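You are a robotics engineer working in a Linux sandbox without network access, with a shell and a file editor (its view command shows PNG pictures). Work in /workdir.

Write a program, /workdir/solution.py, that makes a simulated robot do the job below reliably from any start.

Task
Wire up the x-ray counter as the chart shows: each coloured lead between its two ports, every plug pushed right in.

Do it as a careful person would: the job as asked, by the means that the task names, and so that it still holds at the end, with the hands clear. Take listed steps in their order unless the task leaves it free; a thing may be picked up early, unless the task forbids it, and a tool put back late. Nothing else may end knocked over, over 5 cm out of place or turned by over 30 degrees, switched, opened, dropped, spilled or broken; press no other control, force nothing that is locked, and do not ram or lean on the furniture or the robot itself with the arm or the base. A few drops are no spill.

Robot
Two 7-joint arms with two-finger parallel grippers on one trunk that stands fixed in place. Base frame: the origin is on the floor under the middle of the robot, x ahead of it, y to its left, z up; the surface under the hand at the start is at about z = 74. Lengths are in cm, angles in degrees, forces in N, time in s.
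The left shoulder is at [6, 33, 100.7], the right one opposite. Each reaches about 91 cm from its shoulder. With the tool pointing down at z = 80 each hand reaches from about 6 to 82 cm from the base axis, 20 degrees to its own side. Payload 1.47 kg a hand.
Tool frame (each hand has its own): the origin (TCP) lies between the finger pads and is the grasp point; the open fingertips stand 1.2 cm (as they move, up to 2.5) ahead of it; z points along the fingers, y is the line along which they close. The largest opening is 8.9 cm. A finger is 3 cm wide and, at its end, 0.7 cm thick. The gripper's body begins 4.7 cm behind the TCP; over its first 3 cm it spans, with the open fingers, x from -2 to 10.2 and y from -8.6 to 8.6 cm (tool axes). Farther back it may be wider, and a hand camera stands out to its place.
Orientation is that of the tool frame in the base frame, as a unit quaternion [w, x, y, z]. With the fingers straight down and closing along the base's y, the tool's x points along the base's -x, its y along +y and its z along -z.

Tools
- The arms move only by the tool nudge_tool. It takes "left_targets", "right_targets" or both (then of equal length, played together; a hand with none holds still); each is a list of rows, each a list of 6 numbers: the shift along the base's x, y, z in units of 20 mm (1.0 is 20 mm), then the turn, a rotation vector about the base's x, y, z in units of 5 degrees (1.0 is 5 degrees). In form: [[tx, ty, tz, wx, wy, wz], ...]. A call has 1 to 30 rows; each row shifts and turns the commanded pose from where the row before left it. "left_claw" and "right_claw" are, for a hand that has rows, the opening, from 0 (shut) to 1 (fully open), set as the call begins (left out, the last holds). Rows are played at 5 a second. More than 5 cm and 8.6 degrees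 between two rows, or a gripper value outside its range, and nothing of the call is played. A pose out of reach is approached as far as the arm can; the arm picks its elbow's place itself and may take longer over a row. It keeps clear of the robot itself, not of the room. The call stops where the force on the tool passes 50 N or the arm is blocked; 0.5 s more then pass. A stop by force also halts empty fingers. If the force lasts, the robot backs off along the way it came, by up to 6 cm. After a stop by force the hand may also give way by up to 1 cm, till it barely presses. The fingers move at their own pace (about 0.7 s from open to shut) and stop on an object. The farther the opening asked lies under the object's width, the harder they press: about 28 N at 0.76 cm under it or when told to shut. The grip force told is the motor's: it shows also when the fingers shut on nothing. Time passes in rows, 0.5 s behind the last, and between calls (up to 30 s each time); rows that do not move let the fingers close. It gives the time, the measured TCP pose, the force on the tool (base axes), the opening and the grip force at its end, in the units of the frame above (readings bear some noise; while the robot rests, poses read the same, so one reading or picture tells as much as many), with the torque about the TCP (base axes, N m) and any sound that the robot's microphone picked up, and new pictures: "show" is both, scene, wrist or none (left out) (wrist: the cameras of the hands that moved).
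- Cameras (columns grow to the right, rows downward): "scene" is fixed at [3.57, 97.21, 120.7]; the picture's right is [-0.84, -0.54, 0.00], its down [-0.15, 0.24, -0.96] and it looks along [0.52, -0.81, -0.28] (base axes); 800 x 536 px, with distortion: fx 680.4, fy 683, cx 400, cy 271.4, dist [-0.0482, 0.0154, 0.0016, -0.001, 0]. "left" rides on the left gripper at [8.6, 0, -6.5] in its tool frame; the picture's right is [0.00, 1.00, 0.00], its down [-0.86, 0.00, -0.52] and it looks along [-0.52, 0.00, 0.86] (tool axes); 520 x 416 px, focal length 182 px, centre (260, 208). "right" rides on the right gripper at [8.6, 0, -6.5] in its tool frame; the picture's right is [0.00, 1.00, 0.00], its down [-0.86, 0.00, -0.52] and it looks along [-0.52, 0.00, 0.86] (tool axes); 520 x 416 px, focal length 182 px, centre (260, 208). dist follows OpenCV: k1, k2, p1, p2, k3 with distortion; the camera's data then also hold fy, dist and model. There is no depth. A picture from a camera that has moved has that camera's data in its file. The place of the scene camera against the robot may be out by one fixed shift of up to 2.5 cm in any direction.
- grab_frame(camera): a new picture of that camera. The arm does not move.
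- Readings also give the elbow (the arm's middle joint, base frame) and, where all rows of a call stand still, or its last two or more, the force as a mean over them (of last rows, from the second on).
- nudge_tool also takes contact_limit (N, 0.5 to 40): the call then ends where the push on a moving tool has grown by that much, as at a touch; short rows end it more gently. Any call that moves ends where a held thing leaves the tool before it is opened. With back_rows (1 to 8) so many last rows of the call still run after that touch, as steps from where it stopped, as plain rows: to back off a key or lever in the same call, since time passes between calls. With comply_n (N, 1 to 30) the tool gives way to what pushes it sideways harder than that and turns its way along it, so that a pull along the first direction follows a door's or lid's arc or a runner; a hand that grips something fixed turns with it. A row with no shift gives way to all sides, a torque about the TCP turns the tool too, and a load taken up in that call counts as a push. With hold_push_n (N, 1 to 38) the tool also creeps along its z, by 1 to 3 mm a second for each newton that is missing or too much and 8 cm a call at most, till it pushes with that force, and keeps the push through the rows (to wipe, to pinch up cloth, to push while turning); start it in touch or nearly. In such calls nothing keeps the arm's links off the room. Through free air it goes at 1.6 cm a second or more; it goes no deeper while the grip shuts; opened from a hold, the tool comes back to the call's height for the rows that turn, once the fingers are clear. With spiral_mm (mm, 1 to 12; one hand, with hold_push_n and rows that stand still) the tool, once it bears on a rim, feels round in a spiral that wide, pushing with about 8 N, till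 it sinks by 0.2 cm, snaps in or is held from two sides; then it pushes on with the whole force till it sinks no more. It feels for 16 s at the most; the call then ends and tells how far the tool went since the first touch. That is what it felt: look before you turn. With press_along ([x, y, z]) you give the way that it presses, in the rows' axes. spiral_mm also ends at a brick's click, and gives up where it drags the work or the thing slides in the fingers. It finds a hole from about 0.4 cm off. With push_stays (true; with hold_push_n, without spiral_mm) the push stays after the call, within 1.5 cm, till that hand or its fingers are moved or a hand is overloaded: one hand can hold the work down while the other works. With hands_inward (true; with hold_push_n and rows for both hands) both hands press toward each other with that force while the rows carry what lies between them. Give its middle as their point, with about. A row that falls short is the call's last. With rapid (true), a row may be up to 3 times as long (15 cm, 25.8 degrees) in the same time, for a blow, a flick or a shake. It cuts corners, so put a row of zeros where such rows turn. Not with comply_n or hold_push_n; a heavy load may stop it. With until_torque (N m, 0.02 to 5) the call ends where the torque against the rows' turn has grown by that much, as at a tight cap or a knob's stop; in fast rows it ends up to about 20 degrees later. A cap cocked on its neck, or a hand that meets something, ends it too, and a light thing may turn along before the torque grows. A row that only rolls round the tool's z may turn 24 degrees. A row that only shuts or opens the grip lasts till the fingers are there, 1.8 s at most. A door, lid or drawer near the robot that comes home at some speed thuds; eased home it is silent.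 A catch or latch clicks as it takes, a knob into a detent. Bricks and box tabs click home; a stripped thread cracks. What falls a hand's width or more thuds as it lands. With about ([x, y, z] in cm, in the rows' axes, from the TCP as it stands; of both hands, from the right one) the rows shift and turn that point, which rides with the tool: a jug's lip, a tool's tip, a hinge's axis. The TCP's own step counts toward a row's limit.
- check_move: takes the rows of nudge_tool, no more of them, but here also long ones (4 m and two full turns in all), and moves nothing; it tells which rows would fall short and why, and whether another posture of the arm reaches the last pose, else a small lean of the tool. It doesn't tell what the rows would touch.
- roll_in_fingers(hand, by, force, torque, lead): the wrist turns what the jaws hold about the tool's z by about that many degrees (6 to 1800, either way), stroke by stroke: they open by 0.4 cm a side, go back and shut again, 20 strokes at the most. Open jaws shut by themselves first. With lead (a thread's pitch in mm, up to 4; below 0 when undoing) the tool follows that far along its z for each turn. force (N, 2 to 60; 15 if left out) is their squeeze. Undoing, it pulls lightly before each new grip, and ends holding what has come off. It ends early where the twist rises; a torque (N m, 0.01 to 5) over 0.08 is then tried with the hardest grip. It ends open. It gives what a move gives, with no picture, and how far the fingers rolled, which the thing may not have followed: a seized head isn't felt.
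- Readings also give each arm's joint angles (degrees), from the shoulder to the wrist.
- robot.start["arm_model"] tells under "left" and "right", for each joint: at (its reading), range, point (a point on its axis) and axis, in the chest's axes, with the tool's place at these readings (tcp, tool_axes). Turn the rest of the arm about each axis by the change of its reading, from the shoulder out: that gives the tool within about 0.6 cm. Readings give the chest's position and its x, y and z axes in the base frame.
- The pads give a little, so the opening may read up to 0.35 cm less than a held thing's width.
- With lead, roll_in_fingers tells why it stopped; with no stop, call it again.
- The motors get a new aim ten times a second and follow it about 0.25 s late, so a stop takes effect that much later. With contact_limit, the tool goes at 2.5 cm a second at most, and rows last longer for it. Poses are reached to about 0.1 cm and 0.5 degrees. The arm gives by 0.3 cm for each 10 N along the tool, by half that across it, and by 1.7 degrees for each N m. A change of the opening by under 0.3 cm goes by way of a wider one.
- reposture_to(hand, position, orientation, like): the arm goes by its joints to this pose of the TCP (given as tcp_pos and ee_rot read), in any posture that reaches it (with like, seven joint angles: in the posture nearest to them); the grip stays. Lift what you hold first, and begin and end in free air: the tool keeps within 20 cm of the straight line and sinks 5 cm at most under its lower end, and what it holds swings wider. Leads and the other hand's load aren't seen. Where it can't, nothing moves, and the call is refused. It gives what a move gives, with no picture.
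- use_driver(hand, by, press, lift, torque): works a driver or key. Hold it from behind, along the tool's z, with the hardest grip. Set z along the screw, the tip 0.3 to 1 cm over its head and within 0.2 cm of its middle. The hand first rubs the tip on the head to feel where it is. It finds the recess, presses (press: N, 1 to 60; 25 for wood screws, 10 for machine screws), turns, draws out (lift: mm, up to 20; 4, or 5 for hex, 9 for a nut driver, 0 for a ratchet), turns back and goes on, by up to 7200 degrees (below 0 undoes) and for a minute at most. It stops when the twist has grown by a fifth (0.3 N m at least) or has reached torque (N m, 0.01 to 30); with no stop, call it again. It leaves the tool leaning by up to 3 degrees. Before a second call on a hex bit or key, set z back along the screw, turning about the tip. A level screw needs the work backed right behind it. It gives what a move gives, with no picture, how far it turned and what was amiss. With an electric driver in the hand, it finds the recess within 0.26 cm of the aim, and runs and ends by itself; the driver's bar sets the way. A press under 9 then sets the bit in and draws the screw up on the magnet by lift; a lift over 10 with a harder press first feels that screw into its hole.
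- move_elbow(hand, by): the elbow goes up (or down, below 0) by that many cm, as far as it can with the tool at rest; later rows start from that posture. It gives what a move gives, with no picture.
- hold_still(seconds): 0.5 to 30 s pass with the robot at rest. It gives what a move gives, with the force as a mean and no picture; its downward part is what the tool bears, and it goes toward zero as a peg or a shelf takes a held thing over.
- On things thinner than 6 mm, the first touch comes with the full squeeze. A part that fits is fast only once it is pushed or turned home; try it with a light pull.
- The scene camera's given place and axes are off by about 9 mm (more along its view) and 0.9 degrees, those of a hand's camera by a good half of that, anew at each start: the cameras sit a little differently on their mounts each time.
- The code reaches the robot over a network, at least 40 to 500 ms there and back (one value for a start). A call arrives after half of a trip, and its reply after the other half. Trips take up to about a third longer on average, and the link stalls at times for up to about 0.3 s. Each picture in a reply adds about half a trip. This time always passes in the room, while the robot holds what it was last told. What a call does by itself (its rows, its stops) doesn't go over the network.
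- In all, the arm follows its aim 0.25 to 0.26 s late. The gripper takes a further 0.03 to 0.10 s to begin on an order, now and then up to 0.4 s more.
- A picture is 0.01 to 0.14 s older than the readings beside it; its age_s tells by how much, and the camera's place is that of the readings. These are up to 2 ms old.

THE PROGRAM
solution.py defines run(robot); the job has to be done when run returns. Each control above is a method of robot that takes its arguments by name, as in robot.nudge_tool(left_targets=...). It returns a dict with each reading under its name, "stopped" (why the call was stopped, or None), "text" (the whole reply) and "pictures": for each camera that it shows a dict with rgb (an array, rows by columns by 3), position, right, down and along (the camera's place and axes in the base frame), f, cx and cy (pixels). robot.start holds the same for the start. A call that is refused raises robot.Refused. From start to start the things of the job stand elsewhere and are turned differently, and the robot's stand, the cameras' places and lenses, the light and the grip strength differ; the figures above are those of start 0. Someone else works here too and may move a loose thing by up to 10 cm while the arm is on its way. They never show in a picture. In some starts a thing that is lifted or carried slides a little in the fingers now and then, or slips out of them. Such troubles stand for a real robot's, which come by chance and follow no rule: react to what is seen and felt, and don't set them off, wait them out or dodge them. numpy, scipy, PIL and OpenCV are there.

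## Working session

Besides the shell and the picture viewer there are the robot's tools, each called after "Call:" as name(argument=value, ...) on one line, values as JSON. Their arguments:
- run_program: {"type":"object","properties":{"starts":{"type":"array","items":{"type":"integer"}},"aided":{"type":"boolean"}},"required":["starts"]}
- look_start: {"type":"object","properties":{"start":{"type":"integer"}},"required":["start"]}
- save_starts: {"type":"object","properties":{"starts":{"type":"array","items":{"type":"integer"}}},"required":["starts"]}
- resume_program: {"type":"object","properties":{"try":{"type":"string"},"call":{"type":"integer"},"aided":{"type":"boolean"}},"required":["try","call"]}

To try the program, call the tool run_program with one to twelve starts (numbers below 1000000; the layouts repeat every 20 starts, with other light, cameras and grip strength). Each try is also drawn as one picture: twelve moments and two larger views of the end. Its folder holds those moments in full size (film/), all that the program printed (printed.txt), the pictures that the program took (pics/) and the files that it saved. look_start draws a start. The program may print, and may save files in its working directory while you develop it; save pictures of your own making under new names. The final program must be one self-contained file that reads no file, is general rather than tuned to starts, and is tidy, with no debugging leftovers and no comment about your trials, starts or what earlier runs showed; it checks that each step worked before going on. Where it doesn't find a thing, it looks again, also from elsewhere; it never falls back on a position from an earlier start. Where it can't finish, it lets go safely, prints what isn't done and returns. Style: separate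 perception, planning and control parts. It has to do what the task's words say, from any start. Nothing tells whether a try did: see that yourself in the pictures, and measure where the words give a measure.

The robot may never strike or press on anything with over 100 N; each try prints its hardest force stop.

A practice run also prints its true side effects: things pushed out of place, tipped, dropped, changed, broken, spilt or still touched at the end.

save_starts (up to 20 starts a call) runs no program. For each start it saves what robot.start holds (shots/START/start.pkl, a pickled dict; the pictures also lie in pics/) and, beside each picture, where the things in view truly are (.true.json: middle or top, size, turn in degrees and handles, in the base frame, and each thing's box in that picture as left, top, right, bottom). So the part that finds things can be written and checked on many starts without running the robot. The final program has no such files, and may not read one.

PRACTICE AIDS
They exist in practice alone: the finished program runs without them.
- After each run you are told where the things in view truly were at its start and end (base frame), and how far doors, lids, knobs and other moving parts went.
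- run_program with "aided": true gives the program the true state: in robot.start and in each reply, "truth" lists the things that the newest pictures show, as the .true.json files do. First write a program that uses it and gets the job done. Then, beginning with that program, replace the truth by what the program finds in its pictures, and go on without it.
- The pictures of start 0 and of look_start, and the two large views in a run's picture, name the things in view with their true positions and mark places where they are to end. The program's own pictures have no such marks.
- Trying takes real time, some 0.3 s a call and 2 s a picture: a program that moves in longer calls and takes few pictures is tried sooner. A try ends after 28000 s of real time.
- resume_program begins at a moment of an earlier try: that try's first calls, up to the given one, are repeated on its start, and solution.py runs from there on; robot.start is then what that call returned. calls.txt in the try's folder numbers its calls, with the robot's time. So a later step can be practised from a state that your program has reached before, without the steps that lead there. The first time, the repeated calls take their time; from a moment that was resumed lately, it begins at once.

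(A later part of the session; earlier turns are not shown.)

```bash
cd /workdir && cat src/d_plan.py
```

```text
# ----------------------------------------------------------------------------------------------
# Planning: the arm's posture
# ----------------------------------------------------------------------------------------------

WRIST_LENGTH = 24.7  # from the TCP back to where the wrist bends
ELBOW_RANGE = (7.0, 55.0)  # out from the robot's middle
ELBOW_WALL_GAP = 6.0
UPPER_ARM_TWIST = 55.0


def wrist_angles(hand, pose):
    """Yaw, tilt and roll of the tool, the yaw counted within the turn that this wrist allows."""
    yaw, roll, pitch = Rotation.from_matrix(pose.R @ tool_attitude(0).T).as_euler("ZXY", degrees=True)
    middle = 110.0 * SIDE[hand]
    return np.array([middle + wrap(yaw - middle), -pitch, roll])


def between(hand, start, goal, step, angle):
    """Poses on the straight way from start (left out) to goal, at most a step and an angle apart."""
    first, last = wrist_angles(hand, start), wrist_angles(hand, goal)
    count = max(1, int(np.ceil(np.linalg.norm(goal.p - start.p) / step)),
                int(np.ceil(1.1 * np.linalg.norm(last - first) / angle)))
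    return [Pose(start.p + (goal.p - start.p) * k / count, tool_attitude(*(first + (last - first) * k / count)))
            for k in range(1, count + 1)]


def path_through(hand, start, waypoints, step, angle):
    return [pose for a, b in zip([start, *waypoints], waypoints) for pose in between(hand, a, b, step, angle)]


class Linkage:
    """An arm's chain of joints, from which its posture along a move is foreseen."""

    def __init__(self, reply, hand):
        model = reply["arm_model"][hand]
        chest = Pose(np.array(reply["chest position"], float), np.array(reply["chest axes"], float).T)
        self.hand = hand
        self.zero, self.limits = np.array(model["at"], float), np.array(model["range"], float)
        self.points, self.axes = chest.to_outer(model["point"]), unit(np.array(model["axis"]) @ chest.R.T)
        self.tool = chest @ Pose(np.array(model["tcp"], float), np.array(model["tool_axes"], float).T)

    def reaches(self, pose, spare=0.0):
        """Whether the pose leaves the elbow neither folded nor stretched, and the wrist within its turn."""
        span = pose.to_outer([0.0, 0.0, -WRIST_LENGTH]) - self.points[0]
        turned = SIDE[self.hand] * (wrist_angles(self.hand, pose)[0] - bearing(span))
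        return within(np.linalg.norm(span), (20.0 + spare, 63.0 - spare)) and within(turned, (-8.0, 340.0))

    def chain(self, angles):
        """The tool's pose, the joints' places, and how the tool moves with each joint."""
        turns = Rotation.from_rotvec(self.axes * (angles - self.zero)[:, None], degrees=True).as_matrix()
        frame, points, axes = BASE, [], []
        for point, axis, R in zip(self.points, self.axes, turns):
            points.append(frame.to_outer(point))
            axes.append(frame.R @ axis)
            frame = frame @ Pose(point - R @ point, R)
        tool, points = frame @ self.tool, np.array(points)
        return tool, points, np.vstack([np.cross(axes, tool.p - points).T, np.transpose(axes)])

    def solve(self, angles, pose):
        """The posture that reaches a nearby pose with the least motion of the joints, as the robot does."""
        for _ in range(2):
            tool, _, jacobian = self.chain(angles)
            miss = np.r_[pose.p - tool.p, Rotation.from_matrix(pose.R @ tool.R.T).as_rotvec()]
            angles = angles + np.degrees(np.linalg.pinv(jacobian) @ miss)
        return angles

    def follow(self, angles, path):
        return list(itertools.accumulate(path, self.solve, initial=angles))[1:]

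    def swings(self, angles, sign):
        """The postures, 8 degrees apart, that follow when the elbow swings one way with the tool at rest."""
        tool, _, jacobian = self.chain(angles)
        way = sign * np.linalg.svd(jacobian)[2][-1]
        for _ in range(30):
            idle = np.linalg.svd(self.chain(angles)[2])[2][-1]
            way = idle * np.sign(idle @ way)
            angles = self.solve(angles + 8.0 * way, tool)
            yield angles

    def overhang(self, angles, crate):
        """Above 0 where the elbow sticks out too far, or comes near the wall or the other arm."""
        elbow = self.chain(angles)[1][3]
        outward = SIDE[self.hand] * elbow[1]
        wall_gap = crate.to_local(elbow)[1] - NEAR_WALL[1][1]
        return max(ELBOW_RANGE[0] - outward, outward - ELBOW_RANGE[1], ELBOW_WALL_GAP - wall_gap)

    def strain(self, angles, crate):
        """Above 0 where the elbow overhangs, a joint is near its stop or the upper arm is wound up."""
        past_stop = np.maximum(self.limits[:, 0] - angles, angles - self.limits[:, 1]).max()
        return max(self.overhang(angles, crate), past_stop / 3 + 1, (abs(angles[2]) - UPPER_ARM_TWIST) / 10)


def plan_swing(linkage, crate, angles, path):
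    """The postures through which to swing the elbow before the path; None if it would overhang anyway."""
    def worst(measure, start):
        return max(measure(posture, crate) for posture in linkage.follow(start, path))

    least, best = worst(linkage.strain, angles), []
    allowed = max(linkage.strain(angles, crate), 0.0) + 0.5
    for sign in (1.0, -1.0) if least > 0.0 else ():
        postures = list(itertools.takewhile(lambda posture: linkage.strain(posture, crate) < allowed,
                                            linkage.swings(angles, sign)))
        for count, posture in enumerate(postures, 1):
            strain = max(worst(linkage.strain, posture), -2.5) + 0.05 * count
            if strain < least - 0.1:
                least, best = strain, postures[:count][::-4][::-1]
    overhang = worst(linkage.overhang, best[-1] if best else angles)
    return best if overhang < max(linkage.overhang(angles, crate), 1.5) + 0.3 else None


# ----------------------------------------------------------------------------------------------
# Planning: room for the hand
# ----------------------------------------------------------------------------------------------

TRAVEL_HEIGHT = 10.5  # of the TCP over the board: the fingers then pass over every lead
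NARROW = 2.5  # the opening with which an empty hand travels


def surface_points(part, spacing):
    points = []
    for a, b, c in part[ConvexHull(part).simplices]:
        n = int(np.ceil(max(np.linalg.norm(b - a), np.linalg.norm(c - a), np.linalg.norm(c - b)) / spacing))
        points += [a + (b - a) * i / n + (c - a) * j / n for i in range(n + 1) for j in range(n + 1 - i)]
    cells = np.unique(np.round(np.array(points) / spacing), axis=0, return_index=True)[1]
    return np.vstack([part, np.array(points)[cells]])


@functools.lru_cache(maxsize=None)
def body_points():
    return np.vstack([surface_points(part, 1.1) for part in body_parts()])


@functools.lru_cache(maxsize=None)
def hand_points(opening):
    return np.vstack([body_points(), *(surface_points(part, 0.7) for part in finger_parts(opening))])


def plug_points(colour, grip):
    ring = np.c_[np.zeros(len(RING)), PLUG_RADIUS * RING][::3]
    points = np.vstack([ring, ring - [BARREL_END, 0, 0], [[PIN_LENGTH[colour], 0, 0]]])
    return grip.plug_in_tool.to_outer(points)


class Room:
    """Where a hand can be: within its arm's reach, and clear of the units, seated plugs, wall and trunk."""

    def __init__(self, rig, seated_ports, linkage):
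        self.rig, self.linkage, self.hand = rig, linkage, linkage.hand
        boxes = {name: list(solids) for name, solids in SOLIDS.items()}
        boxes["crate"].append(NEAR_WALL)
        for port in seated_ports:
            name, y = PORTS[port]
            boxes[name].append(((-5.5, 0), (y - 0.7, y + 0.7), (PORT_HEIGHT - 0.7, PORT_HEIGHT + 0.7)))
        self.solids = [(rig.units[name], np.array(boxes[name])) for name in boxes] + [(BASE, np.array([TRUNK]))]

    def clearance(self, tool, points):
        least = np.inf
        for frame, boxes in self.solids:
            local = (frame.inverse() @ tool).to_outer(points)[:, None]
            gaps = np.maximum(boxes[..., 0] - local, local - boxes[..., 1])
            distance = np.linalg.norm(np.maximum(gaps, 0), axis=-1) + np.minimum(gaps.max(axis=-1), 0)
            least = min(least, distance.min())
        return float(least)

    def admits(self, tool, opening, margin, spare_reach=0.0):
        return self.linkage.reaches(tool, spare_reach) and self.clearance(tool, hand_points(opening)) > margin


def plan_route(room, start, goal, points):
    """Waypoints to the goal: straight if there is room, else by way of the front or over the top."""
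    crate = room.rig.crate

    def out(pose, distance):
        return pose.shifted(crate.axis * min(0.0, -distance - crate.to_local(pose.p)[0]))

    def up(pose):
        return pose.shifted(UP * max(0.0, room.rig.board_z + 22.0 - pose.p[2]))

    def spare(route):
        """The least room on the way, less a margin that narrows near tight ends."""
        return min(room.clearance(pose, points)
                   - min(1.5, *(gap - 0.1 + 0.15 * np.linalg.norm(pose.p - end.p) for end, gap in ends))
                   for pose in path_through(room.hand, start, route, 1.5, 7.0))

    ends = [(pose, room.clearance(pose, points)) for pose in (start, goal)]
    routes = [[goal], [out(goal, 10), goal], [out(start, 11), out(goal, 11), goal],
              [out(start, 14), out(goal, 14), goal], [up(start), up(goal), goal],
              [out(start, 12), up(out(start, 12)), up(out(goal, 12)), out(goal, 12), goal]]
    spares = []
    for route in routes:
        spares.append(spare(route))
        if spares[-1] >= 0:
            return route
    return routes[int(np.argmax(spares))]


def rise_pose(room, pose, points):
    """Where to go from a low pose to reach the travelling height: up, and outward if need be."""
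    rise = UP * max(0.0, room.rig.board_z + TRAVEL_HEIGHT - pose.p[2])
    start = min(room.clearance(pose, points), 0.8) - 0.1

    def spare(goal):
        return min(room.clearance(pose.shifted((goal.p - pose.p) * k / 6), points) for k in range(1, 7))

    goals = [pose.shifted(rise - outward * room.rig.crate.axis) for outward in (0.0, 1.0, 2.0, 3.5, 6.0)]
    return next((goal for goal in goals if spare(goal) >= start), max(goals, key=spare))


# ----------------------------------------------------------------------------------------------
# Planning: where to look from
# ----------------------------------------------------------------------------------------------

def aim_camera(eye, target, distance, yaw, tilt, roll=0.0, aside=26.0):
    """The tool's pose that sees the target `aside` degrees from the fingers' direction."""
    axes = tool_attitude(yaw, tilt, roll)
    sight = axes @ np.array([-np.sin(np.radians(aside)), 0.0, np.cos(np.radians(aside))])
    return Pose(target - distance * sight - axes @ eye.mount.p, axes)


def easy_yaw(hand, crate, y):
    """Facing the panels, but turned outward toward the board's ends, where the wrist needs that."""
    outward = SIDE[hand] * crate.to_outer([-12.0, y, 0.0])[1]
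    return crate.yaw + SIDE[hand] * max(0.0, 1.6 * (outward - 17.0))


def survey_poses(eye, crate, y):
    """Views of the panels from several sides, from which the camera's true place follows."""
    side, target = SIDE[eye.hand], crate.to_outer([0.0, y, PORT_HEIGHT])
    return [aim_camera(eye, target, distance, crate.yaw + side * yaw, tilt, side * roll)
            for distance, yaw, tilt, roll in ((28, 0, 22, 0), (20, -15, 39, 20), (21, 30, 34, -20), (25, 0, 8, 0))]


def parking_pose(hand, crate, work_y):
    """Over its own end of the board, out of the way of the other hand, which works at `work_y`."""
    y = max(44.0, work_y + 30.0) if hand == "left" else -25.0
    crowded = abs(y - work_y) < 27.0
    return Pose(crate.to_outer([-12.0, y, 36.0 if crowded else 23.0]),
                tool_attitude(easy_yaw(hand, crate, y) + 20.0 * SIDE[hand]))


def chart_poses(eye, crate):
    """Views over the units of the back of the table, where a chart can stand."""
    return [aim_camera(eye, crate.to_outer([30.0, y, 17.0]), distance, crate.yaw + yaw, 42.0, aside=18.0)
            for y, distance, yaw in ((42, 40, 12), (36, 48, 0), (50, 38, 25), (15, 46, -10), (-10, 50, -25))]


def overview_pose(eye, crate, y, x):
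    """From high above: the board's front part and the plugs in the panels."""
    return aim_camera(eye, crate.to_outer([x, y, 0.0]), 29.0, easy_yaw(eye.hand, crate, y), -10.0, aside=10.0)


def plug_view_pose(room, eye, plug, other_view=None):
    """A pose that looks down on the plug, from above or from well beside another view; or None."""
    frame = level_pose(*barrel_middle(plug), plug.yaw)

    def cost(offset):
        along, across, height = offset
        apart = abs(abs(across - frame.to_local(other_view.camera().p)[1]) - 9.0) if other_view else 0.0
        return 0.6 * height + 0.4 * abs(along) + 0.5 * abs(across) + 1.5 * apart

    offsets = itertools.product((0, -3, -6, -9, 5), np.arange(-15.0, 15.1, 1.5), (17, 22, 28))
    poses = (aim_camera(eye, frame.to_outer([along, across, 0.0]), height, plug.yaw, 0.0, aside=0.0)
             for along, across, height in sorted(offsets, key=cost))
    return next((pose for pose in poses if room.admits(pose, NARROW, 1.0, 2.0)), None)


# ----------------------------------------------------------------------------------------------
# Planning: grasps
# ----------------------------------------------------------------------------------------------

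GRIP_TILT, GRIP_SETBACK = 16.0, 2.6
FLOOR_GAP = 0.07
SLIM = 2.0  # the least opening that passes round a plug


@dataclass(frozen=True)
class Grasp:
    tool: Pose
    opening: float
    grip: Grip
    slant: np.ndarray  # level shift of the way down for each cm that the fingers are above the plug
    cost: float = 0.0

    def lifted(self, height):
        """The pose from which the fingers come down beside the plug."""
        normal = self.tool.R @ self.grip.plug_in_tool.R[:, 2]
        return self.tool.shifted(height * normal + max(0.0, height - 2 * PLUG_RADIUS) * self.slant)


@dataclass(frozen=True)
class Load:
    """A plug in the fingers, with the pose in which it lay and a view of that place from above."""
    colour: str
    grip: Grip
    origin: Pose
    view: ColourView


def other_colours(colour):
    return [other for other in COLOURS if other != colour]


def grasp_pose(plug, floor, setback, tilt, roll, opening, gap):
    """The tool's pose round the plug, as deep as the floor lets the open fingers go."""
    frame = Pose(plug.p, plug.R @ turn("x", roll))
    deepest = Grip(setback, 0.0, tilt).bite - 0.66
    tool = frame @ Grip(setback, deepest, tilt).tool_in_plug
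    lowest = tool.to_outer(np.vstack(finger_parts(opening)))[:, 2].min()
    return tool.shifted(frame.R[:, 2] * max(0.0, floor + gap - lowest) / frame.R[2, 2])


def plan_grasp(room, colour, plug, view):
    """The best grasp of a loose plug that touches no unit and catches no other lead, or None."""
    floor = max(room.rig.floor_z(plug.to_outer([-back, 0.0, 0.0])) for back in (BARREL_MIDDLE, BOOT_END))
    away = 1.0 if plug.R[:, 1] @ room.rig.crate.axis > 0 else -1.0
    options = []
    for setback, opening, gap in itertools.product((GRIP_SETBACK, 2.0, 1.4, 3.2), (NARROW, SLIM), (FLOOR_GAP, 0.48)):
        reach = opening / 2 + FINGER_THICKNESS + 0.1
        under = (-setback - 1.0, -setback + 0.7)
        caught = lead_cover(view, plug, (-setback - 1.0, -setback + 2.2), (-0.5, 0.5), plug.p[2] + 0.7,
                            other_colours(colour))
        if gap == FLOOR_GAP:
            caught += sum(lead_cover(view, plug, under, ys, floor + CABLE_RADIUS)
                          for ys in ((-reach, -0.95), (0.95, reach)))
        for tilt, roll in itertools.product((GRIP_TILT, 24.0, 32.0, 6.0, -6.0), (0, 3, 5, 8, 12, 17, 22, -5, -12, -20)):
            tool = grasp_pose(plug, floor, setback, tilt, away * roll, opening, gap)
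            grasp = Grasp(tool, opening, Grip.between(tool, plug), np.zeros(3))
            cost = (10.0 * caught + 3.0 * (not grasp.grip.suits_plugging) - 3.0 * grasp.grip.bite + 0.02 * abs(roll)
                    + 0.04 * abs(tilt - GRIP_TILT) + 0.3 * abs(setback - GRIP_SETBACK) - 0.4 * opening)
            if grasp.grip.bite > 0.1:
                options += [replace(grasp, cost=cost), replace(grasp, slant=-room.rig.crate.axis, cost=cost + 0.1)]
    for grasp in sorted(options, key=lambda option: option.cost):
        if (grasp.tool.to_outer(body_points())[:, 2].min() > floor + 2.0
                and all(room.admits(grasp.lifted(h), grasp.opening, 0.35) for h in (0.0, 1.4, 2.2, 3.0))):
            return grasp
    return None


def plugging_pose(port, grip, gap):
    """The tool's pose with the plug in line with the port and its shoulder `gap` short of it."""
    return (port @ grip.tool_in_plug).shifted(-gap * port.axis)


def pressing_pose(port, gap):
    """The tool's pose with the fingers' front corners astride the boot, `gap` behind a seated barrel."""
    corner = tool_attitude(0.0, GRIP_TILT) @ [-FINGER_HALF_WIDTH, 0.0, FINGER_TIP]
    return plugging_pose(port, Grip(BARREL_END + corner[0], -corner[2], GRIP_TILT), gap)


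def plan_resting_place(room, load, y):
    """Where to lay a held plug down near `y`: much as it lay, clear of other leads and easy to grasp."""
    rig, side = room.rig, SIDE[room.hand]
    origin_x = rig.crate.to_local(load.origin.p)[0]
    heading = side * (wrist_angles(room.hand, Pose(load.origin.p, tool_attitude(load.origin.yaw)))[0] - rig.crate.yaw)

    def place(x, shift, turned):
        plug = rig.crate @ level_pose(x, y + shift, 0.0, side * max(min(heading, 110.0) - turned, 0.0))
        return plug.shifted(UP * (rig.floor_z(barrel_middle(plug)) + PLUG_RADIUS - plug.p[2]))

    def cost(spot):
        x, shift, turned = spot
        cover = lead_cover(load.view, place(*spot), (-BOOT_END, PIN_LENGTH[load.colour]), (-1.7, 1.7),
                           rig.board_z + CABLE_RADIUS, other_colours(load.colour))
        return cover + 0.3 * abs(x - origin_x) + 0.6 * abs(shift) + 0.05 * turned

    spots = itertools.product(np.arange(-17.0, -6.9, 0.5), np.arange(-6.0, 6.1, 1.5), (0.0, 25.0, 50.0))
    regrasp = Grip(GRIP_SETBACK, 2.2, GRIP_TILT)
    return next((plug for plug in itertools.starmap(place, sorted(spots, key=cost))
                 if room.admits(plug @ regrasp.tool_in_plug, SLIM, 0.8, 2.5)
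                 and room.admits(plug @ load.grip.tool_in_plug, SLIM, 0.8)), place(-12.0, 0.0, 0.0))


def likely_end(rig, spots, anchors):
    """Where a lead whose plug does not show may end: over the table's edge, or far from its other end."""
    places = np.array([spot.p for spot in spots])
    depths = rig.crate.to_local(places)[:, 0]
    if depths.min() < -23.0:
        return places[depths.argmin()] - 5.0 * rig.crate.axis
    anchor = np.mean(anchors or places, axis=0)
    end = places[np.linalg.norm(places - anchor, axis=1).argmax()]
    return end + 5.0 * unit(end - anchor)


def plan_haul(room, view, colour, spots, end):
    """The tool's poses for pinching a cable near its loose end, and for laying that end in the open."""
    crate = room.rig.crate

    def cost(spot):
        crowded = lead_cover(view, spot, (-1.7, 1.7), (-1.9, 1.9), spot.p[2], other_colours(colour))
        return np.linalg.norm(spot.p - end) + 10.0 * crowded

    for spot in sorted(spots, key=cost):
        heading = wrap(spot.yaw + 180.0 * (spot.axis @ (end - spot.p) < 0) - crate.yaw)
        side = np.sign(heading) if within(abs(heading), (30.0, 150.0)) else SIDE[room.hand]
        x, y, _ = crate.to_local(spot.p)
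        place = crate.to_outer([-11.0, np.clip(y + 0.8 * side * max(0.0, -11.0 - x), -20.0, 48.0), FINGER_TIP + 0.6])
        for yaw, turned in itertools.product((spot.yaw, spot.yaw + 180.0), (wrap(90.0 * side - heading), 0.0)):
            pinch = Pose(spot.p + UP * (FINGER_TIP - CABLE_RADIUS + FLOOR_GAP), tool_attitude(yaw))
            release = Pose(place, tool_attitude(yaw + turned))
            swing = wrist_angles(room.hand, release)[0] - wrist_angles(room.hand, pinch)[0]
            if abs(swing - turned) < 1.0 and all(room.admits(pose.shifted(height * UP), SLIM, 0.4)
                                                 for pose in (pinch, release) for height in (0.0, 5.0)):
                return pinch, release
    return None


# ----------------------------------------------------------------------------------------------
# Planning: the order of the work
# ----------------------------------------------------------------------------------------------

# Along the crate's y: where each hand can pick a plug up, and where it can push one in.
PICKING_RANGE = {"left": (-24.0, 57.0), "right": (-33.0, 34.0)}
PLUGGING_RANGE = {"left": (-9.0, 45.0), "right": (-30.0, 22.0)}
SNAG_COST, DRAG_COST = 10.0, 3.0


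def other_hand(hand):
    return HANDS[1 - HANDS.index(hand)]


def nearer_hand(y):
    return "left" if y > 5.0 else "right"


@dataclass(frozen=True, eq=False)
class Errand:
    """A loose plug and the port it belongs in, with their places in the crate's frame."""
    colour: str
    plug: Pose
    port: str
    plug_x: float
    plug_y: float
    port_y: float
    hand: str


def choose_hand(rig, plug, port_y, side):
    """If it can, the hand on the `side` of this end of the lead: that one turns the cable into a plain loop."""
    yaw = wrap(plug.yaw - rig.crate.yaw)
    return min(HANDS, key=lambda hand: (not within(rig.y_of(plug), np.add(PICKING_RANGE[hand], (-5.0, 5.0))),
                                        within(SIDE[hand] * yaw, (-90.0, -25.0)),
                                        not within(port_y, PLUGGING_RANGE[hand]), hand != side))


def list_errands(rig, colour, ports, empty, plugs):
    """Pairs a lead's loose plugs with its empty ports so that its ends do not cross."""
    def errand(plug, port):
        port_y = rig.y_of(rig.port(port))
        hand = choose_hand(rig, plug, port_y, HANDS[ports.index(port)])
        return Errand(colour, plug, port, *rig.crate.to_local(plug.p)[:2], port_y, hand)

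    pairings = ([errand(*pair) for pair in zip(plugs, order)] for order in itertools.permutations(empty))
    return min(pairings, key=lambda errands: sum((e.plug_y - e.port_y) ** 2 for e in errands))


def snag(hanging_y, from_y, to_y):
    """1 if a plug carried between these places crosses a hanging cable; less if it only starts near it."""
    if (hanging_y - to_y) * (from_y - to_y) < 0:
        return 0.0
    return float(np.clip(1.0 - (abs(hanging_y - to_y) - abs(from_y - to_y)) / 4.5, 0.0, 1.0))


def harm(first, later):
    """The cost of doing one errand before another.

    A cable that hangs from its port is in the way of the plugs that have to cross it. And the cables
    are stiff: an end carried toward the other, still loose end pushes that one about.
    """
    if first.colour != later.colour:
        return SNAG_COST * snag(first.port_y, later.plug_y, later.port_y)
    pushed = (first.port_y - first.plug_y) * np.sign(later.plug_y - first.plug_y)
    return max(0.0, pushed - np.clip(-first.plug_x - 3.5, 0.0, 9.0))


def harms_by_first(errands):
    """For each errand, the least harm of doing all of them with that one first."""
    harms = [[harm(first, later) for later in errands] for first in errands]

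    @functools.lru_cache(maxsize=None)
    def by_first(left):
        return [sum(harms[i][j] for j in left - {i}) + min(by_first(left - {i}), default=0.0) for i in sorted(left)]

    return by_first(frozenset(range(len(errands))))


def plan_drag(errands, hanging_ys):
    """A plug and the shift along y by which to draw its whole lead to a better place, or None."""
    best = (min(harms_by_first(errands)), None)
    for pulled, trailing in itertools.permutations(errands, 2):
        for shift in np.sign(pulled.plug_y - trailing.plug_y) * np.arange(4.0, 25.0):
            if pulled.colour == trailing.colour and within(pulled.plug_y + shift, PICKING_RANGE[pulled.hand]):
                after = [replace(e, plug_y=e.plug_y + shift * (e.colour == pulled.colour)) for e in errands]
                snags = sum(snag(y, pulled.plug_y, pulled.plug_y + shift) for y in hanging_ys)
                cost = min(harms_by_first(after)) + SNAG_COST * snags + DRAG_COST + 0.05 * abs(shift)
                if cost < best[0]:
                    best = (cost, (pulled, shift))
    return best[1]


def next_errand(errands, attempts, hand):
    """The one that does least harm, unless it keeps failing; among equals, the hand at work goes on."""
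    costs = [harm + 0.3 * (errand.hand != hand) + 100.0 * (attempts[errand.port] // 5)
             for errand, harm in zip(errands, harms_by_first(errands))]
    return errands[int(np.argmin(costs))]
```

```bash
cd /workdir && sed -n 1,330p src/e_control.py
```

```text
# ----------------------------------------------------------------------------------------------
# Control: one arm
# ----------------------------------------------------------------------------------------------

STILL = [0.0] * 6
ASTRIDE = 0.85  # the opening that clears a plug's boot, but not its barrel
PLUG_HELD, CABLE_HELD = (1.05, 1.56), (0.05, 0.8)  # what the opening reads
ARM_STIFFNESS = 20.0  # N per cm, toward the panel
ARM_SAG = 0.25  # cm that the hand would sink for each cm of push toward the panel


class Hitch(Exception):
    """A step did not work; the job looks again and retries."""


def row_between(a, b):
    spin = Rotation.from_matrix(b.R @ a.R.T).as_rotvec(degrees=True)
    return [float(value) for value in (*(b.p - a.p) / 2.0, *spin / 5.0)]


class Arm:
    """Moves one hand and keeps its latest readings, its camera and its own measure of the rig."""

    def __init__(self, robot, hand):
        self.robot, self.hand = robot, hand
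        self.reply = robot.start
        self.eye, self.linkage = Eye(robot.start, hand), Linkage(robot.start, hand)
        self.rig = None
        self.load = None
        self.sounds = Counter()
        self.knocks = 0

    @property
    def pose(self):
        return tool_pose(self.reply, self.hand)

    @property
    def opening(self):
        return float(self.reply[self.hand + "_gripper_width"])

    @property
    def force(self):
        return np.array(self.reply.get(self.hand + "_mean force", self.reply[self.hand + "_ft_force"]))

    @property
    def points(self):
        points = hand_points(round(self.opening * 4) / 4)
        return np.vstack([points, plug_points(self.load.colour, self.load.grip)]) if self.load else points

    def play(self, rows, opening=None, look=False, **options):
        """Plays the rows. Returns why they were stopped, or None."""
        if opening is not None:
            options[self.hand + "_claw"] = float(np.clip(opening / FULL_OPENING, 0.0, 1.0))
        for first in range(0, len(rows), 30):
            show = "wrist" if look and first + 30 >= len(rows) else "none"
            self.reply = self.robot.nudge_tool(**{self.hand + "_targets": rows[first:first + 30]},
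                                               show=show, **options)
            heard = " ".join(line for line in self.reply["text"].splitlines() if line.startswith("heard"))
            self.sounds.update(sound for sound in ("snap", "pop") if sound in heard)
            if self.reply["stopped"]:
                break
        return self.reply["stopped"]

    def rows_along(self, waypoints, step):
        rows, last = [], self.pose
        for waypoint in waypoints:
            if np.abs(row_between(last, waypoint)).max() > 0.005:
                for pose in between(self.hand, last, waypoint, step, np.clip(2.4 * step, 3.0, 8.0)):
                    rows.append(row_between(last, pose))
                    last = pose
                rows.append(STILL)
        return rows + [STILL]

    def suit_posture(self, *waypoints):
        """Swings the elbow, with the hand at rest in free air, if the way ahead would strain the arm."""
        angles = np.array(self.reply[self.hand + "_joint angles"], float)
        path = path_through(self.hand, self.pose, waypoints, 4.0, 10.0)
        postures = plan_swing(self.linkage, self.rig.crate, angles, path)
        if postures is None:
            raise Hitch(f"the {self.hand} elbow has no room on that way")
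        position, orientation = self.reply[self.hand + "_tcp_pos"], self.reply[self.hand + "_ee_rot"]
        for posture in postures:
            self.reply = self.robot.reposture_to(hand=self.hand, position=position, orientation=orientation,
                                                 like=posture.tolist())
            if self.reply["stopped"]:
                self.knocks += 1
                raise Hitch(f"the {self.hand} elbow was stopped")

    def move(self, *waypoints, step=4.0, opening=None, look=False):
        """Goes through free air; with `look`, returns the view from the last waypoint."""
        start = self.pose
        stopped = self.play(self.rows_along(waypoints, step) + [STILL] * look, opening, look)
        if stopped and ("blocked" in stopped or "limit" in stopped):
            self.knocks += 1
            self.back_off([start, *path_through(self.hand, start, waypoints, 2.0, 5.0)])
        if stopped:
            raise Hitch(f"the {self.hand} hand was {stopped.split(';')[0]}")
        if np.linalg.norm(self.pose.p - waypoints[-1].p) > 1.5:
            raise Hitch(f"the {self.hand} hand fell short of its goal")
        return ColourView(self.eye, self.reply) if look else None

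    def back_off(self, path):
        """Goes a few steps back along the path on which the arm has met something."""
        reached = int(np.argmin([np.linalg.norm(row_between(self.pose, pose)) for pose in path]))
        self.play(self.rows_along([path[max(0, reached - 4)]], 1.5))

    def line_up(self, goal, free_axis, tolerance=0.06):
        """Corrects the pose until it is right across `free_axis`; along it, less care is taken."""
        for _ in range(5):
            error = goal.p - self.pose.p
            along = error @ free_axis
            turned = 5.0 * np.linalg.norm(row_between(self.pose, goal)[3:])
            if np.linalg.norm(error - along * free_axis) < tolerance and abs(along) < 0.3 and turned < 1.0:
                break
            self.move(goal, step=1.5)
            tolerance += 0.015

    def feel_to(self, *waypoints, limit=4.0, step=0.3):
        """Goes slowly to the last waypoint or to the first touch."""
        self.play(self.rows_along(waypoints, step), contact_limit=limit)

    def push(self, way, force):
        """Pushes level along `way`, starting in touch or nearly."""
        self.play([STILL] * 12, hold_push_n=force, press_along=unit(way + ARM_SAG * UP).tolist())

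    def ease_off(self, way):
        """Draws back until the hand no longer pushes."""
        for _ in range(3):
            push = -self.force @ way
            if push < 4.0:
                break
            back = self.pose.shifted(-(way + ARM_SAG * UP) * push / ARM_STIFFNESS / 2)
            self.play([row_between(self.pose, back)] * 2 + [STILL] * 3)

    def set_opening(self, opening):
        self.play([STILL] * 2, opening)

    def let_go(self, opening=NARROW):
        self.load = None
        self.set_opening(opening)


# ----------------------------------------------------------------------------------------------
# Control: what is known of the leads
# ----------------------------------------------------------------------------------------------

RIGHT_IN = 0.3  # a plug that shows farther out of its socket than this is pressed again


class Progress:
    """The chart's wiring, the plugs that are in their ports, and where the others lie."""

    def __init__(self):
        self.wiring = {}  # colour: its two ports, the left one first
        self.gaps = {}  # port with a plug in it: how far that plug last showed from right in
        self.fast = set()  # ports whose plugs are known to be right in
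        self.loose = {colour: [] for colour in COLOURS}
        self.awkward = set()  # colours with a plug that cannot be grasped as it lies
        self.attempts = Counter()

    def filled(self, colour):
        return [port for port in self.wiring[colour] if port in self.gaps]

    def empty(self, colour):
        return [port for port in self.wiring[colour] if port not in self.gaps]

    def unfinished(self):
        return [(colour, port) for colour, ports in self.wiring.items() for port in ports if port not in self.fast]

    def lost(self):
        return [colour for colour in COLOURS if len(self.loose[colour]) < len(self.empty(colour))]

    def forget(self, colour, plug):
        self.loose[colour] = [other for other in self.loose[colour] if other is not plug]

    def note_ports(self, view, rig):
        for colour, ports in self.wiring.items():
            for port in (port for port in ports if shows_port(view, rig.port(port))):
                gap = plug_gap(view, colour, rig.port(port))
                if gap is None or gap > RIGHT_IN:
                    self.fast.discard(port)
                if gap is None:
                    self.gaps.pop(port, None)
                else:
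                    self.gaps[port] = gap

    def note_plugs(self, view, rig, colour):
        """Updates the places of this colour's loose plugs, and returns those that are in view."""
        count = len(self.empty(colour))
        seen = find_loose_plugs(view, rig, colour, self.filled(colour))[:count] if count else []
        for plug in seen:
            nearest = min(self.loose[colour], key=lambda other: np.linalg.norm(other.p - plug.p), default=None)
            if nearest is not None and np.linalg.norm(nearest.p - plug.p) < 15.0:
                self.forget(colour, nearest)
        self.loose[colour] = (seen + self.loose[colour])[:count]
        return seen

    def errands(self, rig):
        return [errand for colour, ports in self.wiring.items()
                for errand in list_errands(rig, colour, ports, self.empty(colour), self.loose[colour])]


# ----------------------------------------------------------------------------------------------
# Control: the job
# ----------------------------------------------------------------------------------------------

MOST_STEPS, MOST_ATTEMPTS, MOST_DRAGS, MOST_SEARCHES, MOST_KNOCKS = 70, 12, 6, 5, 4
PUSH_FORCE, PRESS_FORCE = 20.0, 22.0


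class Job:
    def __init__(self, robot):
        self.robot = robot
        self.troubles = (Hitch, robot.Refused)
        self.arms = {hand: Arm(robot, hand) for hand in HANDS}
        self.arm = self.arms["left"]  # the one at work
        self.progress = Progress()
        self.drags = self.searches = 0

    # Moving about

    def room(self, arm):
        return Room(arm.rig, self.progress.gaps, arm.linkage)

    def travel(self, arm, goal, *onward, later=(), look=False, opening=None):
        """Takes the hand over the leads and round the units to the goal, then straight onward.

        The arm gets a posture that also suits the poses which it is to reach `later`.
        """
        room = self.room(arm)
        if arm.pose.p[2] < arm.rig.board_z + TRAVEL_HEIGHT - 0.5:
            arm.move(rise_pose(room, arm.pose, arm.points), step=2.0)
        route = plan_route(room, arm.pose, goal, arm.points) + list(onward)
        arm.suit_posture(*route, *later)
        return arm.move(*route, step=2.5 if arm.load else 4.0, look=look, opening=opening)

    def descend(self, arm, goal, **options):
        """Travels to a low pose by way of the place above it."""
        return self.travel(arm, rise_pose(self.room(arm), goal, arm.points), goal, **options)

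    def park(self, arm, work_y):
        goal = parking_pose(arm.hand, arm.rig.crate, work_y)
        if np.linalg.norm(goal.p - arm.pose.p) > 3.0:
            self.travel(arm, goal, opening=NARROW)

    def take_turn(self, hand, *ys):
        """Parks the other hand clear of these places along the crate, and returns this one's arm."""
        self.park(self.arms[other_hand(hand)], min(ys) if hand == "left" else max(ys))
        self.arm = self.arms[hand]
        return self.arm

    # Looking

    def find_rig(self):
        """Finds the board, from other places too if need be, and has each hand survey it."""
        views = [View(arm.eye, self.robot.start) for arm in self.arms.values()]
        for shift in ([-6.0, 5.0, 0.0], [6.0, 8.0, 3.0], [0.0, 0.0, 0.0]):
            crate = find_board(views)
            for arm in self.arms.values():
                arm.rig = Rig({"crate": crate, "detector": crate @ level_pose(0, DETECTOR_Y, 0, 0)})
            try:
                self.survey(self.take_turn("right", 0.0), 0.0)
                self.survey(self.take_turn("left", 13.0), 13.0)
                return
            except self.troubles as trouble:
                print(f"Looking again: {trouble}.")
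            views = [self.travel(arm, tool_pose(self.robot.start, hand).shifted(shift), look=True)
                     for hand, arm in self.arms.items()]
        raise Hitch("the counter was not found")

    def survey(self, arm, y):
        """Finds both units, and calibrates this hand's camera on their sockets."""
        view = self.travel(arm, survey_poses(arm.eye, arm.rig.crate, y)[0], look=True, opening=NARROW)
        crate = find_unit(view, ports_of("crate"), arm.rig.crate)
        detector = crate and find_unit(view, ports_of("detector"), crate[0] @ level_pose(0, DETECTOR_Y, 0, 0))
        if not detector:
            raise Hitch("the sockets were not found")
        arm.rig = Rig({"crate": crate[0], "detector": detector[0]})
        arm.eye.neutral = board_chroma(view, arm.rig.crate)
        sightings = [(view, {**crate[1], **detector[1]})]
        for pose in survey_poses(arm.eye, arm.rig.crate, y)[1:]:
            view = self.travel(arm, pose, look=True)
            sightings.append((view, track_ports(view, arm.rig, PORTS, 1.2)))
            arm.rig, miss = calibrate(arm.eye, arm.rig, sightings)
        if miss > 0.5 or min(len(seen) for _, seen in sightings) < 4:
            raise Hitch("the sockets' places do not agree between the views")

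    def read_wiring(self):
        """Reads the chart in one picture after another, until two agree."""
        arm = self.take_turn("left", 13.0)
        views = (self.travel(arm, pose, look=True).rgb for pose in chart_poses(arm.eye, arm.rig.crate)
                 if arm.linkage.reaches(pose))
        readings = []
        for rgb in itertools.chain([self.robot.start["pictures"]["scene"]["rgb"]], views):
            reading = read_chart(rgb)
            if reading in readings:
                return reading
            if reading:
                readings.append(reading)
        if len(readings) != 1:
            raise Hitch("the chart could not be read")
        return readings[0]

    def look_over(self, arm, y, x=-12.0):
        """Looks down on the board and notes the plugs, both in the ports and loose. Returns the view."""
        y = float(np.clip(y, -20.0, 42.0))
        self.take_turn(arm.hand, y)
        view = self.travel(arm, overview_pose(arm.eye, arm.rig.crate, y, x), look=True)
        self.progress.note_ports(view, arm.rig)
        for colour in COLOURS:
            self.progress.note_plugs(view, arm.rig, colour)
        return view

    def search(self):
        """Looks from one place after another for missing plugs; hauls in a lead whose end does not show."""
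        views = []
        for y, x in ((20.0, -12.0), (-2.0, -12.0), (-20.0, -15.0), (-4.0, -20.0), (20.0, -20.0), (42.0, -15.0)):
            views.append(self.look_over(self.arms[nearer_hand(y)], y, x))
            if not self.progress.lost():
                return
        self.searches += 1
        rig, lost = self.arm.rig, self.progress.lost()
        colour = lost[self.searches % len(lost)]
        spots = [spot for view in views for spot in find_cable(view, rig, colour)]
        if not spots:
            raise Hitch(f"the {colour} lead was not found")
        anchors = [pose.p for pose in [*map(rig.port, self.progress.filled(colour)), *self.progress.loose[colour]]]
        self.haul(colour, likely_end(rig, spots, anchors))
```

```bash
cd /workdir && sed -n 330,620p src/e_control.py
```

```text
        self.haul(colour, likely_end(rig, spots, anchors))

    def refind_units(self, arm):
        """Looks whether a unit has been moved, and if so tells both arms its new place."""
        y = 13.0 if arm.hand == "left" else 0.0
        self.take_turn(arm.hand, y)
        view = self.travel(arm, survey_poses(arm.eye, arm.rig.crate, y)[0], look=True)
        for name, known in list(arm.rig.units.items()):
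            empty = [port for port in ports_of(name) if port not in self.progress.gaps]
            found = known
            if len(empty) > 1:
                found = (find_unit(view, empty, known) or [known])[0]
            elif empty and (shift := port_shift(view, arm.rig, empty[0], 1.5)) is not None:
                found = known.shifted(shift)
            if np.linalg.norm(found.p - known.p) > 0.5:
                for each in self.arms.values():
                    each.rig.units[name] = each.rig.units[name] @ known.inverse() @ found

    # Handling a lead

    def need(self, plan, colour, purpose):
        """Passes a plan on; where there is none, the lead has to be laid differently first."""
        if plan is None:
            self.progress.awkward.add(colour)
            raise Hitch(f"there is no room to {purpose} the {colour} plug")
        return plan

    def measure_plug(self, arm, colour, expected):
        """Looks at a loose plug from above, from the side and from close by.

        Returns its pose, the grasp for it and the view from above.
        """
        room = self.room(arm)
        above = self.need(plug_view_pose(room, arm.eye, expected), colour, "look at")
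        top = self.travel(arm, above, look=True, opening=NARROW)
        self.progress.forget(colour, expected)
        seen = self.progress.note_plugs(top, arm.rig, colour)
        flat = min(seen, key=lambda other: np.linalg.norm(other.p - expected.p), default=None)
        if flat is None or np.linalg.norm(flat.p - expected.p) > 6.0 or abs(wrap(flat.yaw - expected.yaw)) > 45.0:
            raise Hitch(f"the {colour} plug is not where it was")
        self.progress.forget(colour, flat)
        views = [top]

        def refit(view):
            views.append(view)
            plug = fit_loose_plug(views, colour, flat, arm.rig.floor_z(barrel_middle(flat)))
            if plug is None:
                raise Hitch(f"the views of the {colour} plug do not agree")
            return plug, self.need(plan_grasp(room, colour, plug, top), colour, "grasp")

        beside = self.need(plug_view_pose(room, arm.eye, flat, top), colour, "look at")
        _, grasp = refit(self.travel(arm, beside, look=True))
        close = self.descend(arm, grasp.lifted(3.0), later=[grasp.tool], look=True, opening=grasp.opening)
        return *refit(close), top

    def pick_up(self, arm, colour, expected):
        """Grasps a loose plug and lifts it."""
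        plug, grasp, view = self.measure_plug(arm, colour, expected)
        arm.move(grasp.lifted(1.3), step=1.5, opening=grasp.opening)
        arm.line_up(grasp.lifted(1.3), UP, 0.12)
        arm.feel_to(grasp.tool)
        arm.set_opening(0.0)
        if not within(arm.opening, PLUG_HELD):
            arm.set_opening(grasp.opening)
            arm.move(grasp.lifted(2.0), step=1.0)
            raise Hitch(f"the fingers did not shut on the {colour} plug alone")
        arm.load = Load(colour, Grip.between(arm.pose, plug), plug, view)
        arm.move(grasp.lifted(2.0), step=1.0)

    def put_down(self, arm, y):
        """Lays the held plug on a free spot near this y and lets go."""
        goal = plan_resting_place(self.room(arm), arm.load, y) @ arm.load.grip.tool_in_plug
        self.descend(arm, goal.shifted(1.5 * UP))
        arm.feel_to(goal.shifted(-0.2 * UP), limit=3.0)
        arm.let_go(SLIM)

    def put_back(self, arm):
        """Empties the hand: a plug that it still holds goes back to where it lay."""
        if arm.load and arm.opening > CABLE_HELD[0]:
            self.put_down(arm, arm.rig.y_of(arm.load.origin))
        elif arm.load or arm.opening < SLIM - 0.3:
            arm.let_go(SLIM)

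    def drag(self, errand, shift):
        """Draws a whole lead along the board by one of its plugs."""
        arm = self.take_turn(errand.hand, errand.plug_y, errand.plug_y + shift)
        middle = np.mean([arm.rig.y_of(plug) for plug in self.progress.loose[errand.colour]])
        self.pick_up(arm, errand.colour, errand.plug)
        self.progress.loose[errand.colour] = []
        self.put_down(arm, errand.plug_y + shift)
        self.look_over(arm, middle + shift)

    def haul(self, colour, end):
        """Takes a lead by its cable, near this loose end, and lays that end in the open."""
        self.progress.awkward.discard(colour)
        y = self.arm.rig.crate.to_local(end)[1]
        arm = self.arms[nearer_hand(y)]

        def plan(view):
            poses = plan_haul(self.room(arm), view, colour, find_cable(view, arm.rig, colour), end)
            if poses is None:
                raise Hitch(f"there is no room to pinch the {colour} cable")
            return poses

        pinch, _ = plan(self.look_over(arm, y, -14.0))
        pinch, release = plan(self.descend(arm, pinch.shifted(5.0 * UP), look=True, opening=SLIM))
        way = [pinch.shifted(5.0 * UP), release.shifted(5.0 * UP), release]
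        self.descend(arm, way[0], later=[pinch, *way])
        arm.feel_to(pinch, step=0.5)
        arm.set_opening(0.0)
        if not within(arm.opening, CABLE_HELD):
            raise Hitch(f"the fingers did not shut on the {colour} cable alone")
        self.progress.loose[colour] = []
        arm.feel_to(*way, limit=5.0, step=0.8)
        arm.let_go(SLIM)
        self.look_over(arm, y)

    # Plugging in

    def line_up_with_port(self, arm, port):
        """Brings the held plug's pin close in front of the socket. Returns the socket's pose."""
        colour, grip = arm.load.colour, arm.load.grip
        near, home = (plugging_pose(arm.rig.port(port), grip, gap) for gap in (PIN_LENGTH[colour] + 2.0, 0.0))
        view = self.descend(arm, near, later=[home], look=True)
        if not (within(arm.opening, PLUG_HELD) and sits_as_gripped(view, colour, grip)):
            raise Hitch(f"the {colour} plug has slid in the fingers")
        shift = port_shift(view, arm.rig, port, 0.8)
        if shift is None:
            raise Hitch(f"{port} is not where it was")
        arm.rig.units[PORTS[port][0]] = arm.rig.units[PORTS[port][0]].shifted(shift)
        socket = arm.rig.port(port)
        arm.line_up(plugging_pose(socket, grip, PIN_LENGTH[colour] + 0.6), socket.axis)
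        return socket

    def plug_in(self, arm, port):
        """Feels the held plug's pin into the socket, pushes it home and lets go."""
        socket = self.line_up_with_port(arm, port)
        colour, home, start = arm.load.colour, plugging_pose(socket, arm.load.grip, 0.0), arm.pose

        def entered():
            gap = (home.p - arm.pose.p) @ socket.axis
            return gap < PIN_LENGTH[colour] - 0.2 and within(arm.opening, PLUG_HELD)

        arm.sounds["snap"] = 0
        arm.feel_to(home, step=0.15)
        if not entered() and within(arm.opening, PLUG_HELD):
            arm.play([STILL] * 5, hold_push_n=10.0, spiral_mm=6.0, press_along=socket.axis.tolist())
        if not entered():
            arm.ease_off(socket.axis)
            arm.move(start.shifted(-1.5 * socket.axis), step=1.0)
            raise Hitch(f"the {colour} plug did not find its way into {port}")
        arm.push(socket.axis, PUSH_FORCE)
        self.leave_port(arm, port, bool(arm.sounds["snap"]))

    def press_home(self, port):
        """Presses a plug that is in its socket by the back of its barrel, where it cannot slip."""
        y = self.arm.rig.y_of(self.arm.rig.port(port))
        arm = self.take_turn(self.arm.hand if within(y, PLUGGING_RANGE[self.arm.hand]) else nearer_hand(y), y)
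        socket = arm.rig.port(port)
        home, behind = pressing_pose(socket, 0.0), pressing_pose(socket, max(self.progress.gaps[port], 0.0) + 0.6)
        self.descend(arm, behind.shifted(2.5 * UP), later=[behind, home], opening=NARROW)
        arm.feel_to(behind)
        arm.line_up(behind, socket.axis, 0.1)
        arm.set_opening(ASTRIDE)
        arm.sounds["snap"] = 0
        arm.feel_to(home, step=0.15)
        arm.push(socket.axis, PRESS_FORCE)
        self.leave_port(arm, port, bool(arm.sounds["snap"]) or (home.p - arm.pose.p) @ socket.axis < RIGHT_IN)

    def leave_port(self, arm, port, felt_home):
        """Lets go of a plug in its socket, and looks whether it is right in."""
        socket = arm.rig.port(port)
        arm.ease_off(socket.axis)
        arm.let_go()
        self.progress.gaps[port] = 0.0
        if felt_home:
            self.progress.fast.add(port)
        arm.move(arm.pose.shifted(-1.0 * socket.axis + 3.0 * UP), step=1.0)
        self.look_over(arm, 0.5 * arm.rig.y_of(socket) + 4.5 + 4.0 * SIDE[arm.hand])

    def connect(self, errand):
        """Plugs one end in, or, if this hand's hold does not suit that, lays it ready for a new grasp."""
        arm = self.take_turn(errand.hand, errand.plug_y, errand.port_y)
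        self.pick_up(arm, errand.colour, errand.plug)
        in_range = within(errand.port_y, PLUGGING_RANGE[arm.hand])
        if in_range and arm.load.grip.suits_plugging:
            self.plug_in(arm, errand.port)
        else:
            y = errand.plug_y if in_range else float(np.clip(errand.plug_y, -16.0, 27.0))
            self.put_down(arm, y)
            self.look_over(arm, y)

    # The whole job

    def step(self):
        """Does the next piece of work. Returns False if there is none."""
        progress, rig = self.progress, self.arm.rig
        if sum(arm.sounds.pop("pop", 0) for arm in self.arms.values()):
            progress.fast.clear()
        for port in progress.gaps:
            if port not in progress.fast and progress.attempts[port] < MOST_ATTEMPTS:
                progress.attempts[port] += 1
                self.press_home(port)
                return True
        if progress.lost() and self.searches < MOST_SEARCHES:
            self.search()
            return True
        errands = [errand for errand in progress.errands(rig) if progress.attempts[errand.port] < MOST_ATTEMPTS]
        if not errands:
            return False
        drag = plan_drag(errands, [rig.y_of(rig.port(port)) for port in progress.gaps])
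        if drag and self.drags < MOST_DRAGS and drag[0].colour not in progress.awkward:
            self.drags += 1
            self.drag(*drag)
            return True
        errand = next_errand(errands, progress.attempts, self.arm.hand)
        progress.attempts[errand.port] += 1
        if errand.colour in progress.awkward or progress.attempts[errand.port] % 4 == 0:
            self.haul(errand.colour, barrel_middle(errand.plug))
        else:
            self.connect(errand)
        return True

    def recover(self):
        """Frees the hand after a hitch, and looks at how things stand now."""
        arm = self.arm
        try:
            self.put_back(arm)
            y = arm.rig.y_of(arm.pose)
            self.refind_units(arm)
            self.look_over(arm, y)
        except self.troubles as trouble:
            print(f"Letting go: {trouble}.")
            arm.let_go(SLIM)

    def wire_up(self):
        """Works until nothing is left to do, and a last look at all ports confirms that."""
        self.find_rig()
        self.progress.wiring = self.read_wiring()
        checked = False
        for _ in range(MOST_STEPS):
            if sum(arm.knocks for arm in self.arms.values()) >= MOST_KNOCKS:
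                raise Hitch("the arms keep meeting something")
            try:
                if self.step():
                    checked = False
                elif checked:
                    return
                else:
                    for y in (22.0, -2.0):
                        self.look_over(self.arms[nearer_hand(y)], y)
                    checked = True
            except self.troubles as trouble:
                print(f"Trying again: {trouble}.")
                self.recover()

    def withdraw(self):
        """Leaves both hands empty and clear of the leads."""
        for arm in (self.arm, self.arms[other_hand(self.arm.hand)]):
            try:
                if arm.rig is not None:
                    self.put_back(arm)
                    self.park(arm, 9.0)
            except self.troubles as trouble:
                print(f"The {arm.hand} hand is not parked: {trouble}.")
                arm.let_go(SLIM)

    def report(self):
        if not self.progress.wiring:
            print("Not done: no lead is plugged in.")
        elif not self.progress.unfinished():
            print("Done: all four leads are right in their ports.")
        for colour, port in self.progress.unfinished():
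            print(f"Not done: the {colour} lead is not right in {port}.")


def run(robot):
    job = Job(robot)
    try:
        job.wire_up()
    except job.troubles as trouble:
        print(f"Giving up: {trouble}.")
    finally:
        job.withdraw()
        job.report()
```

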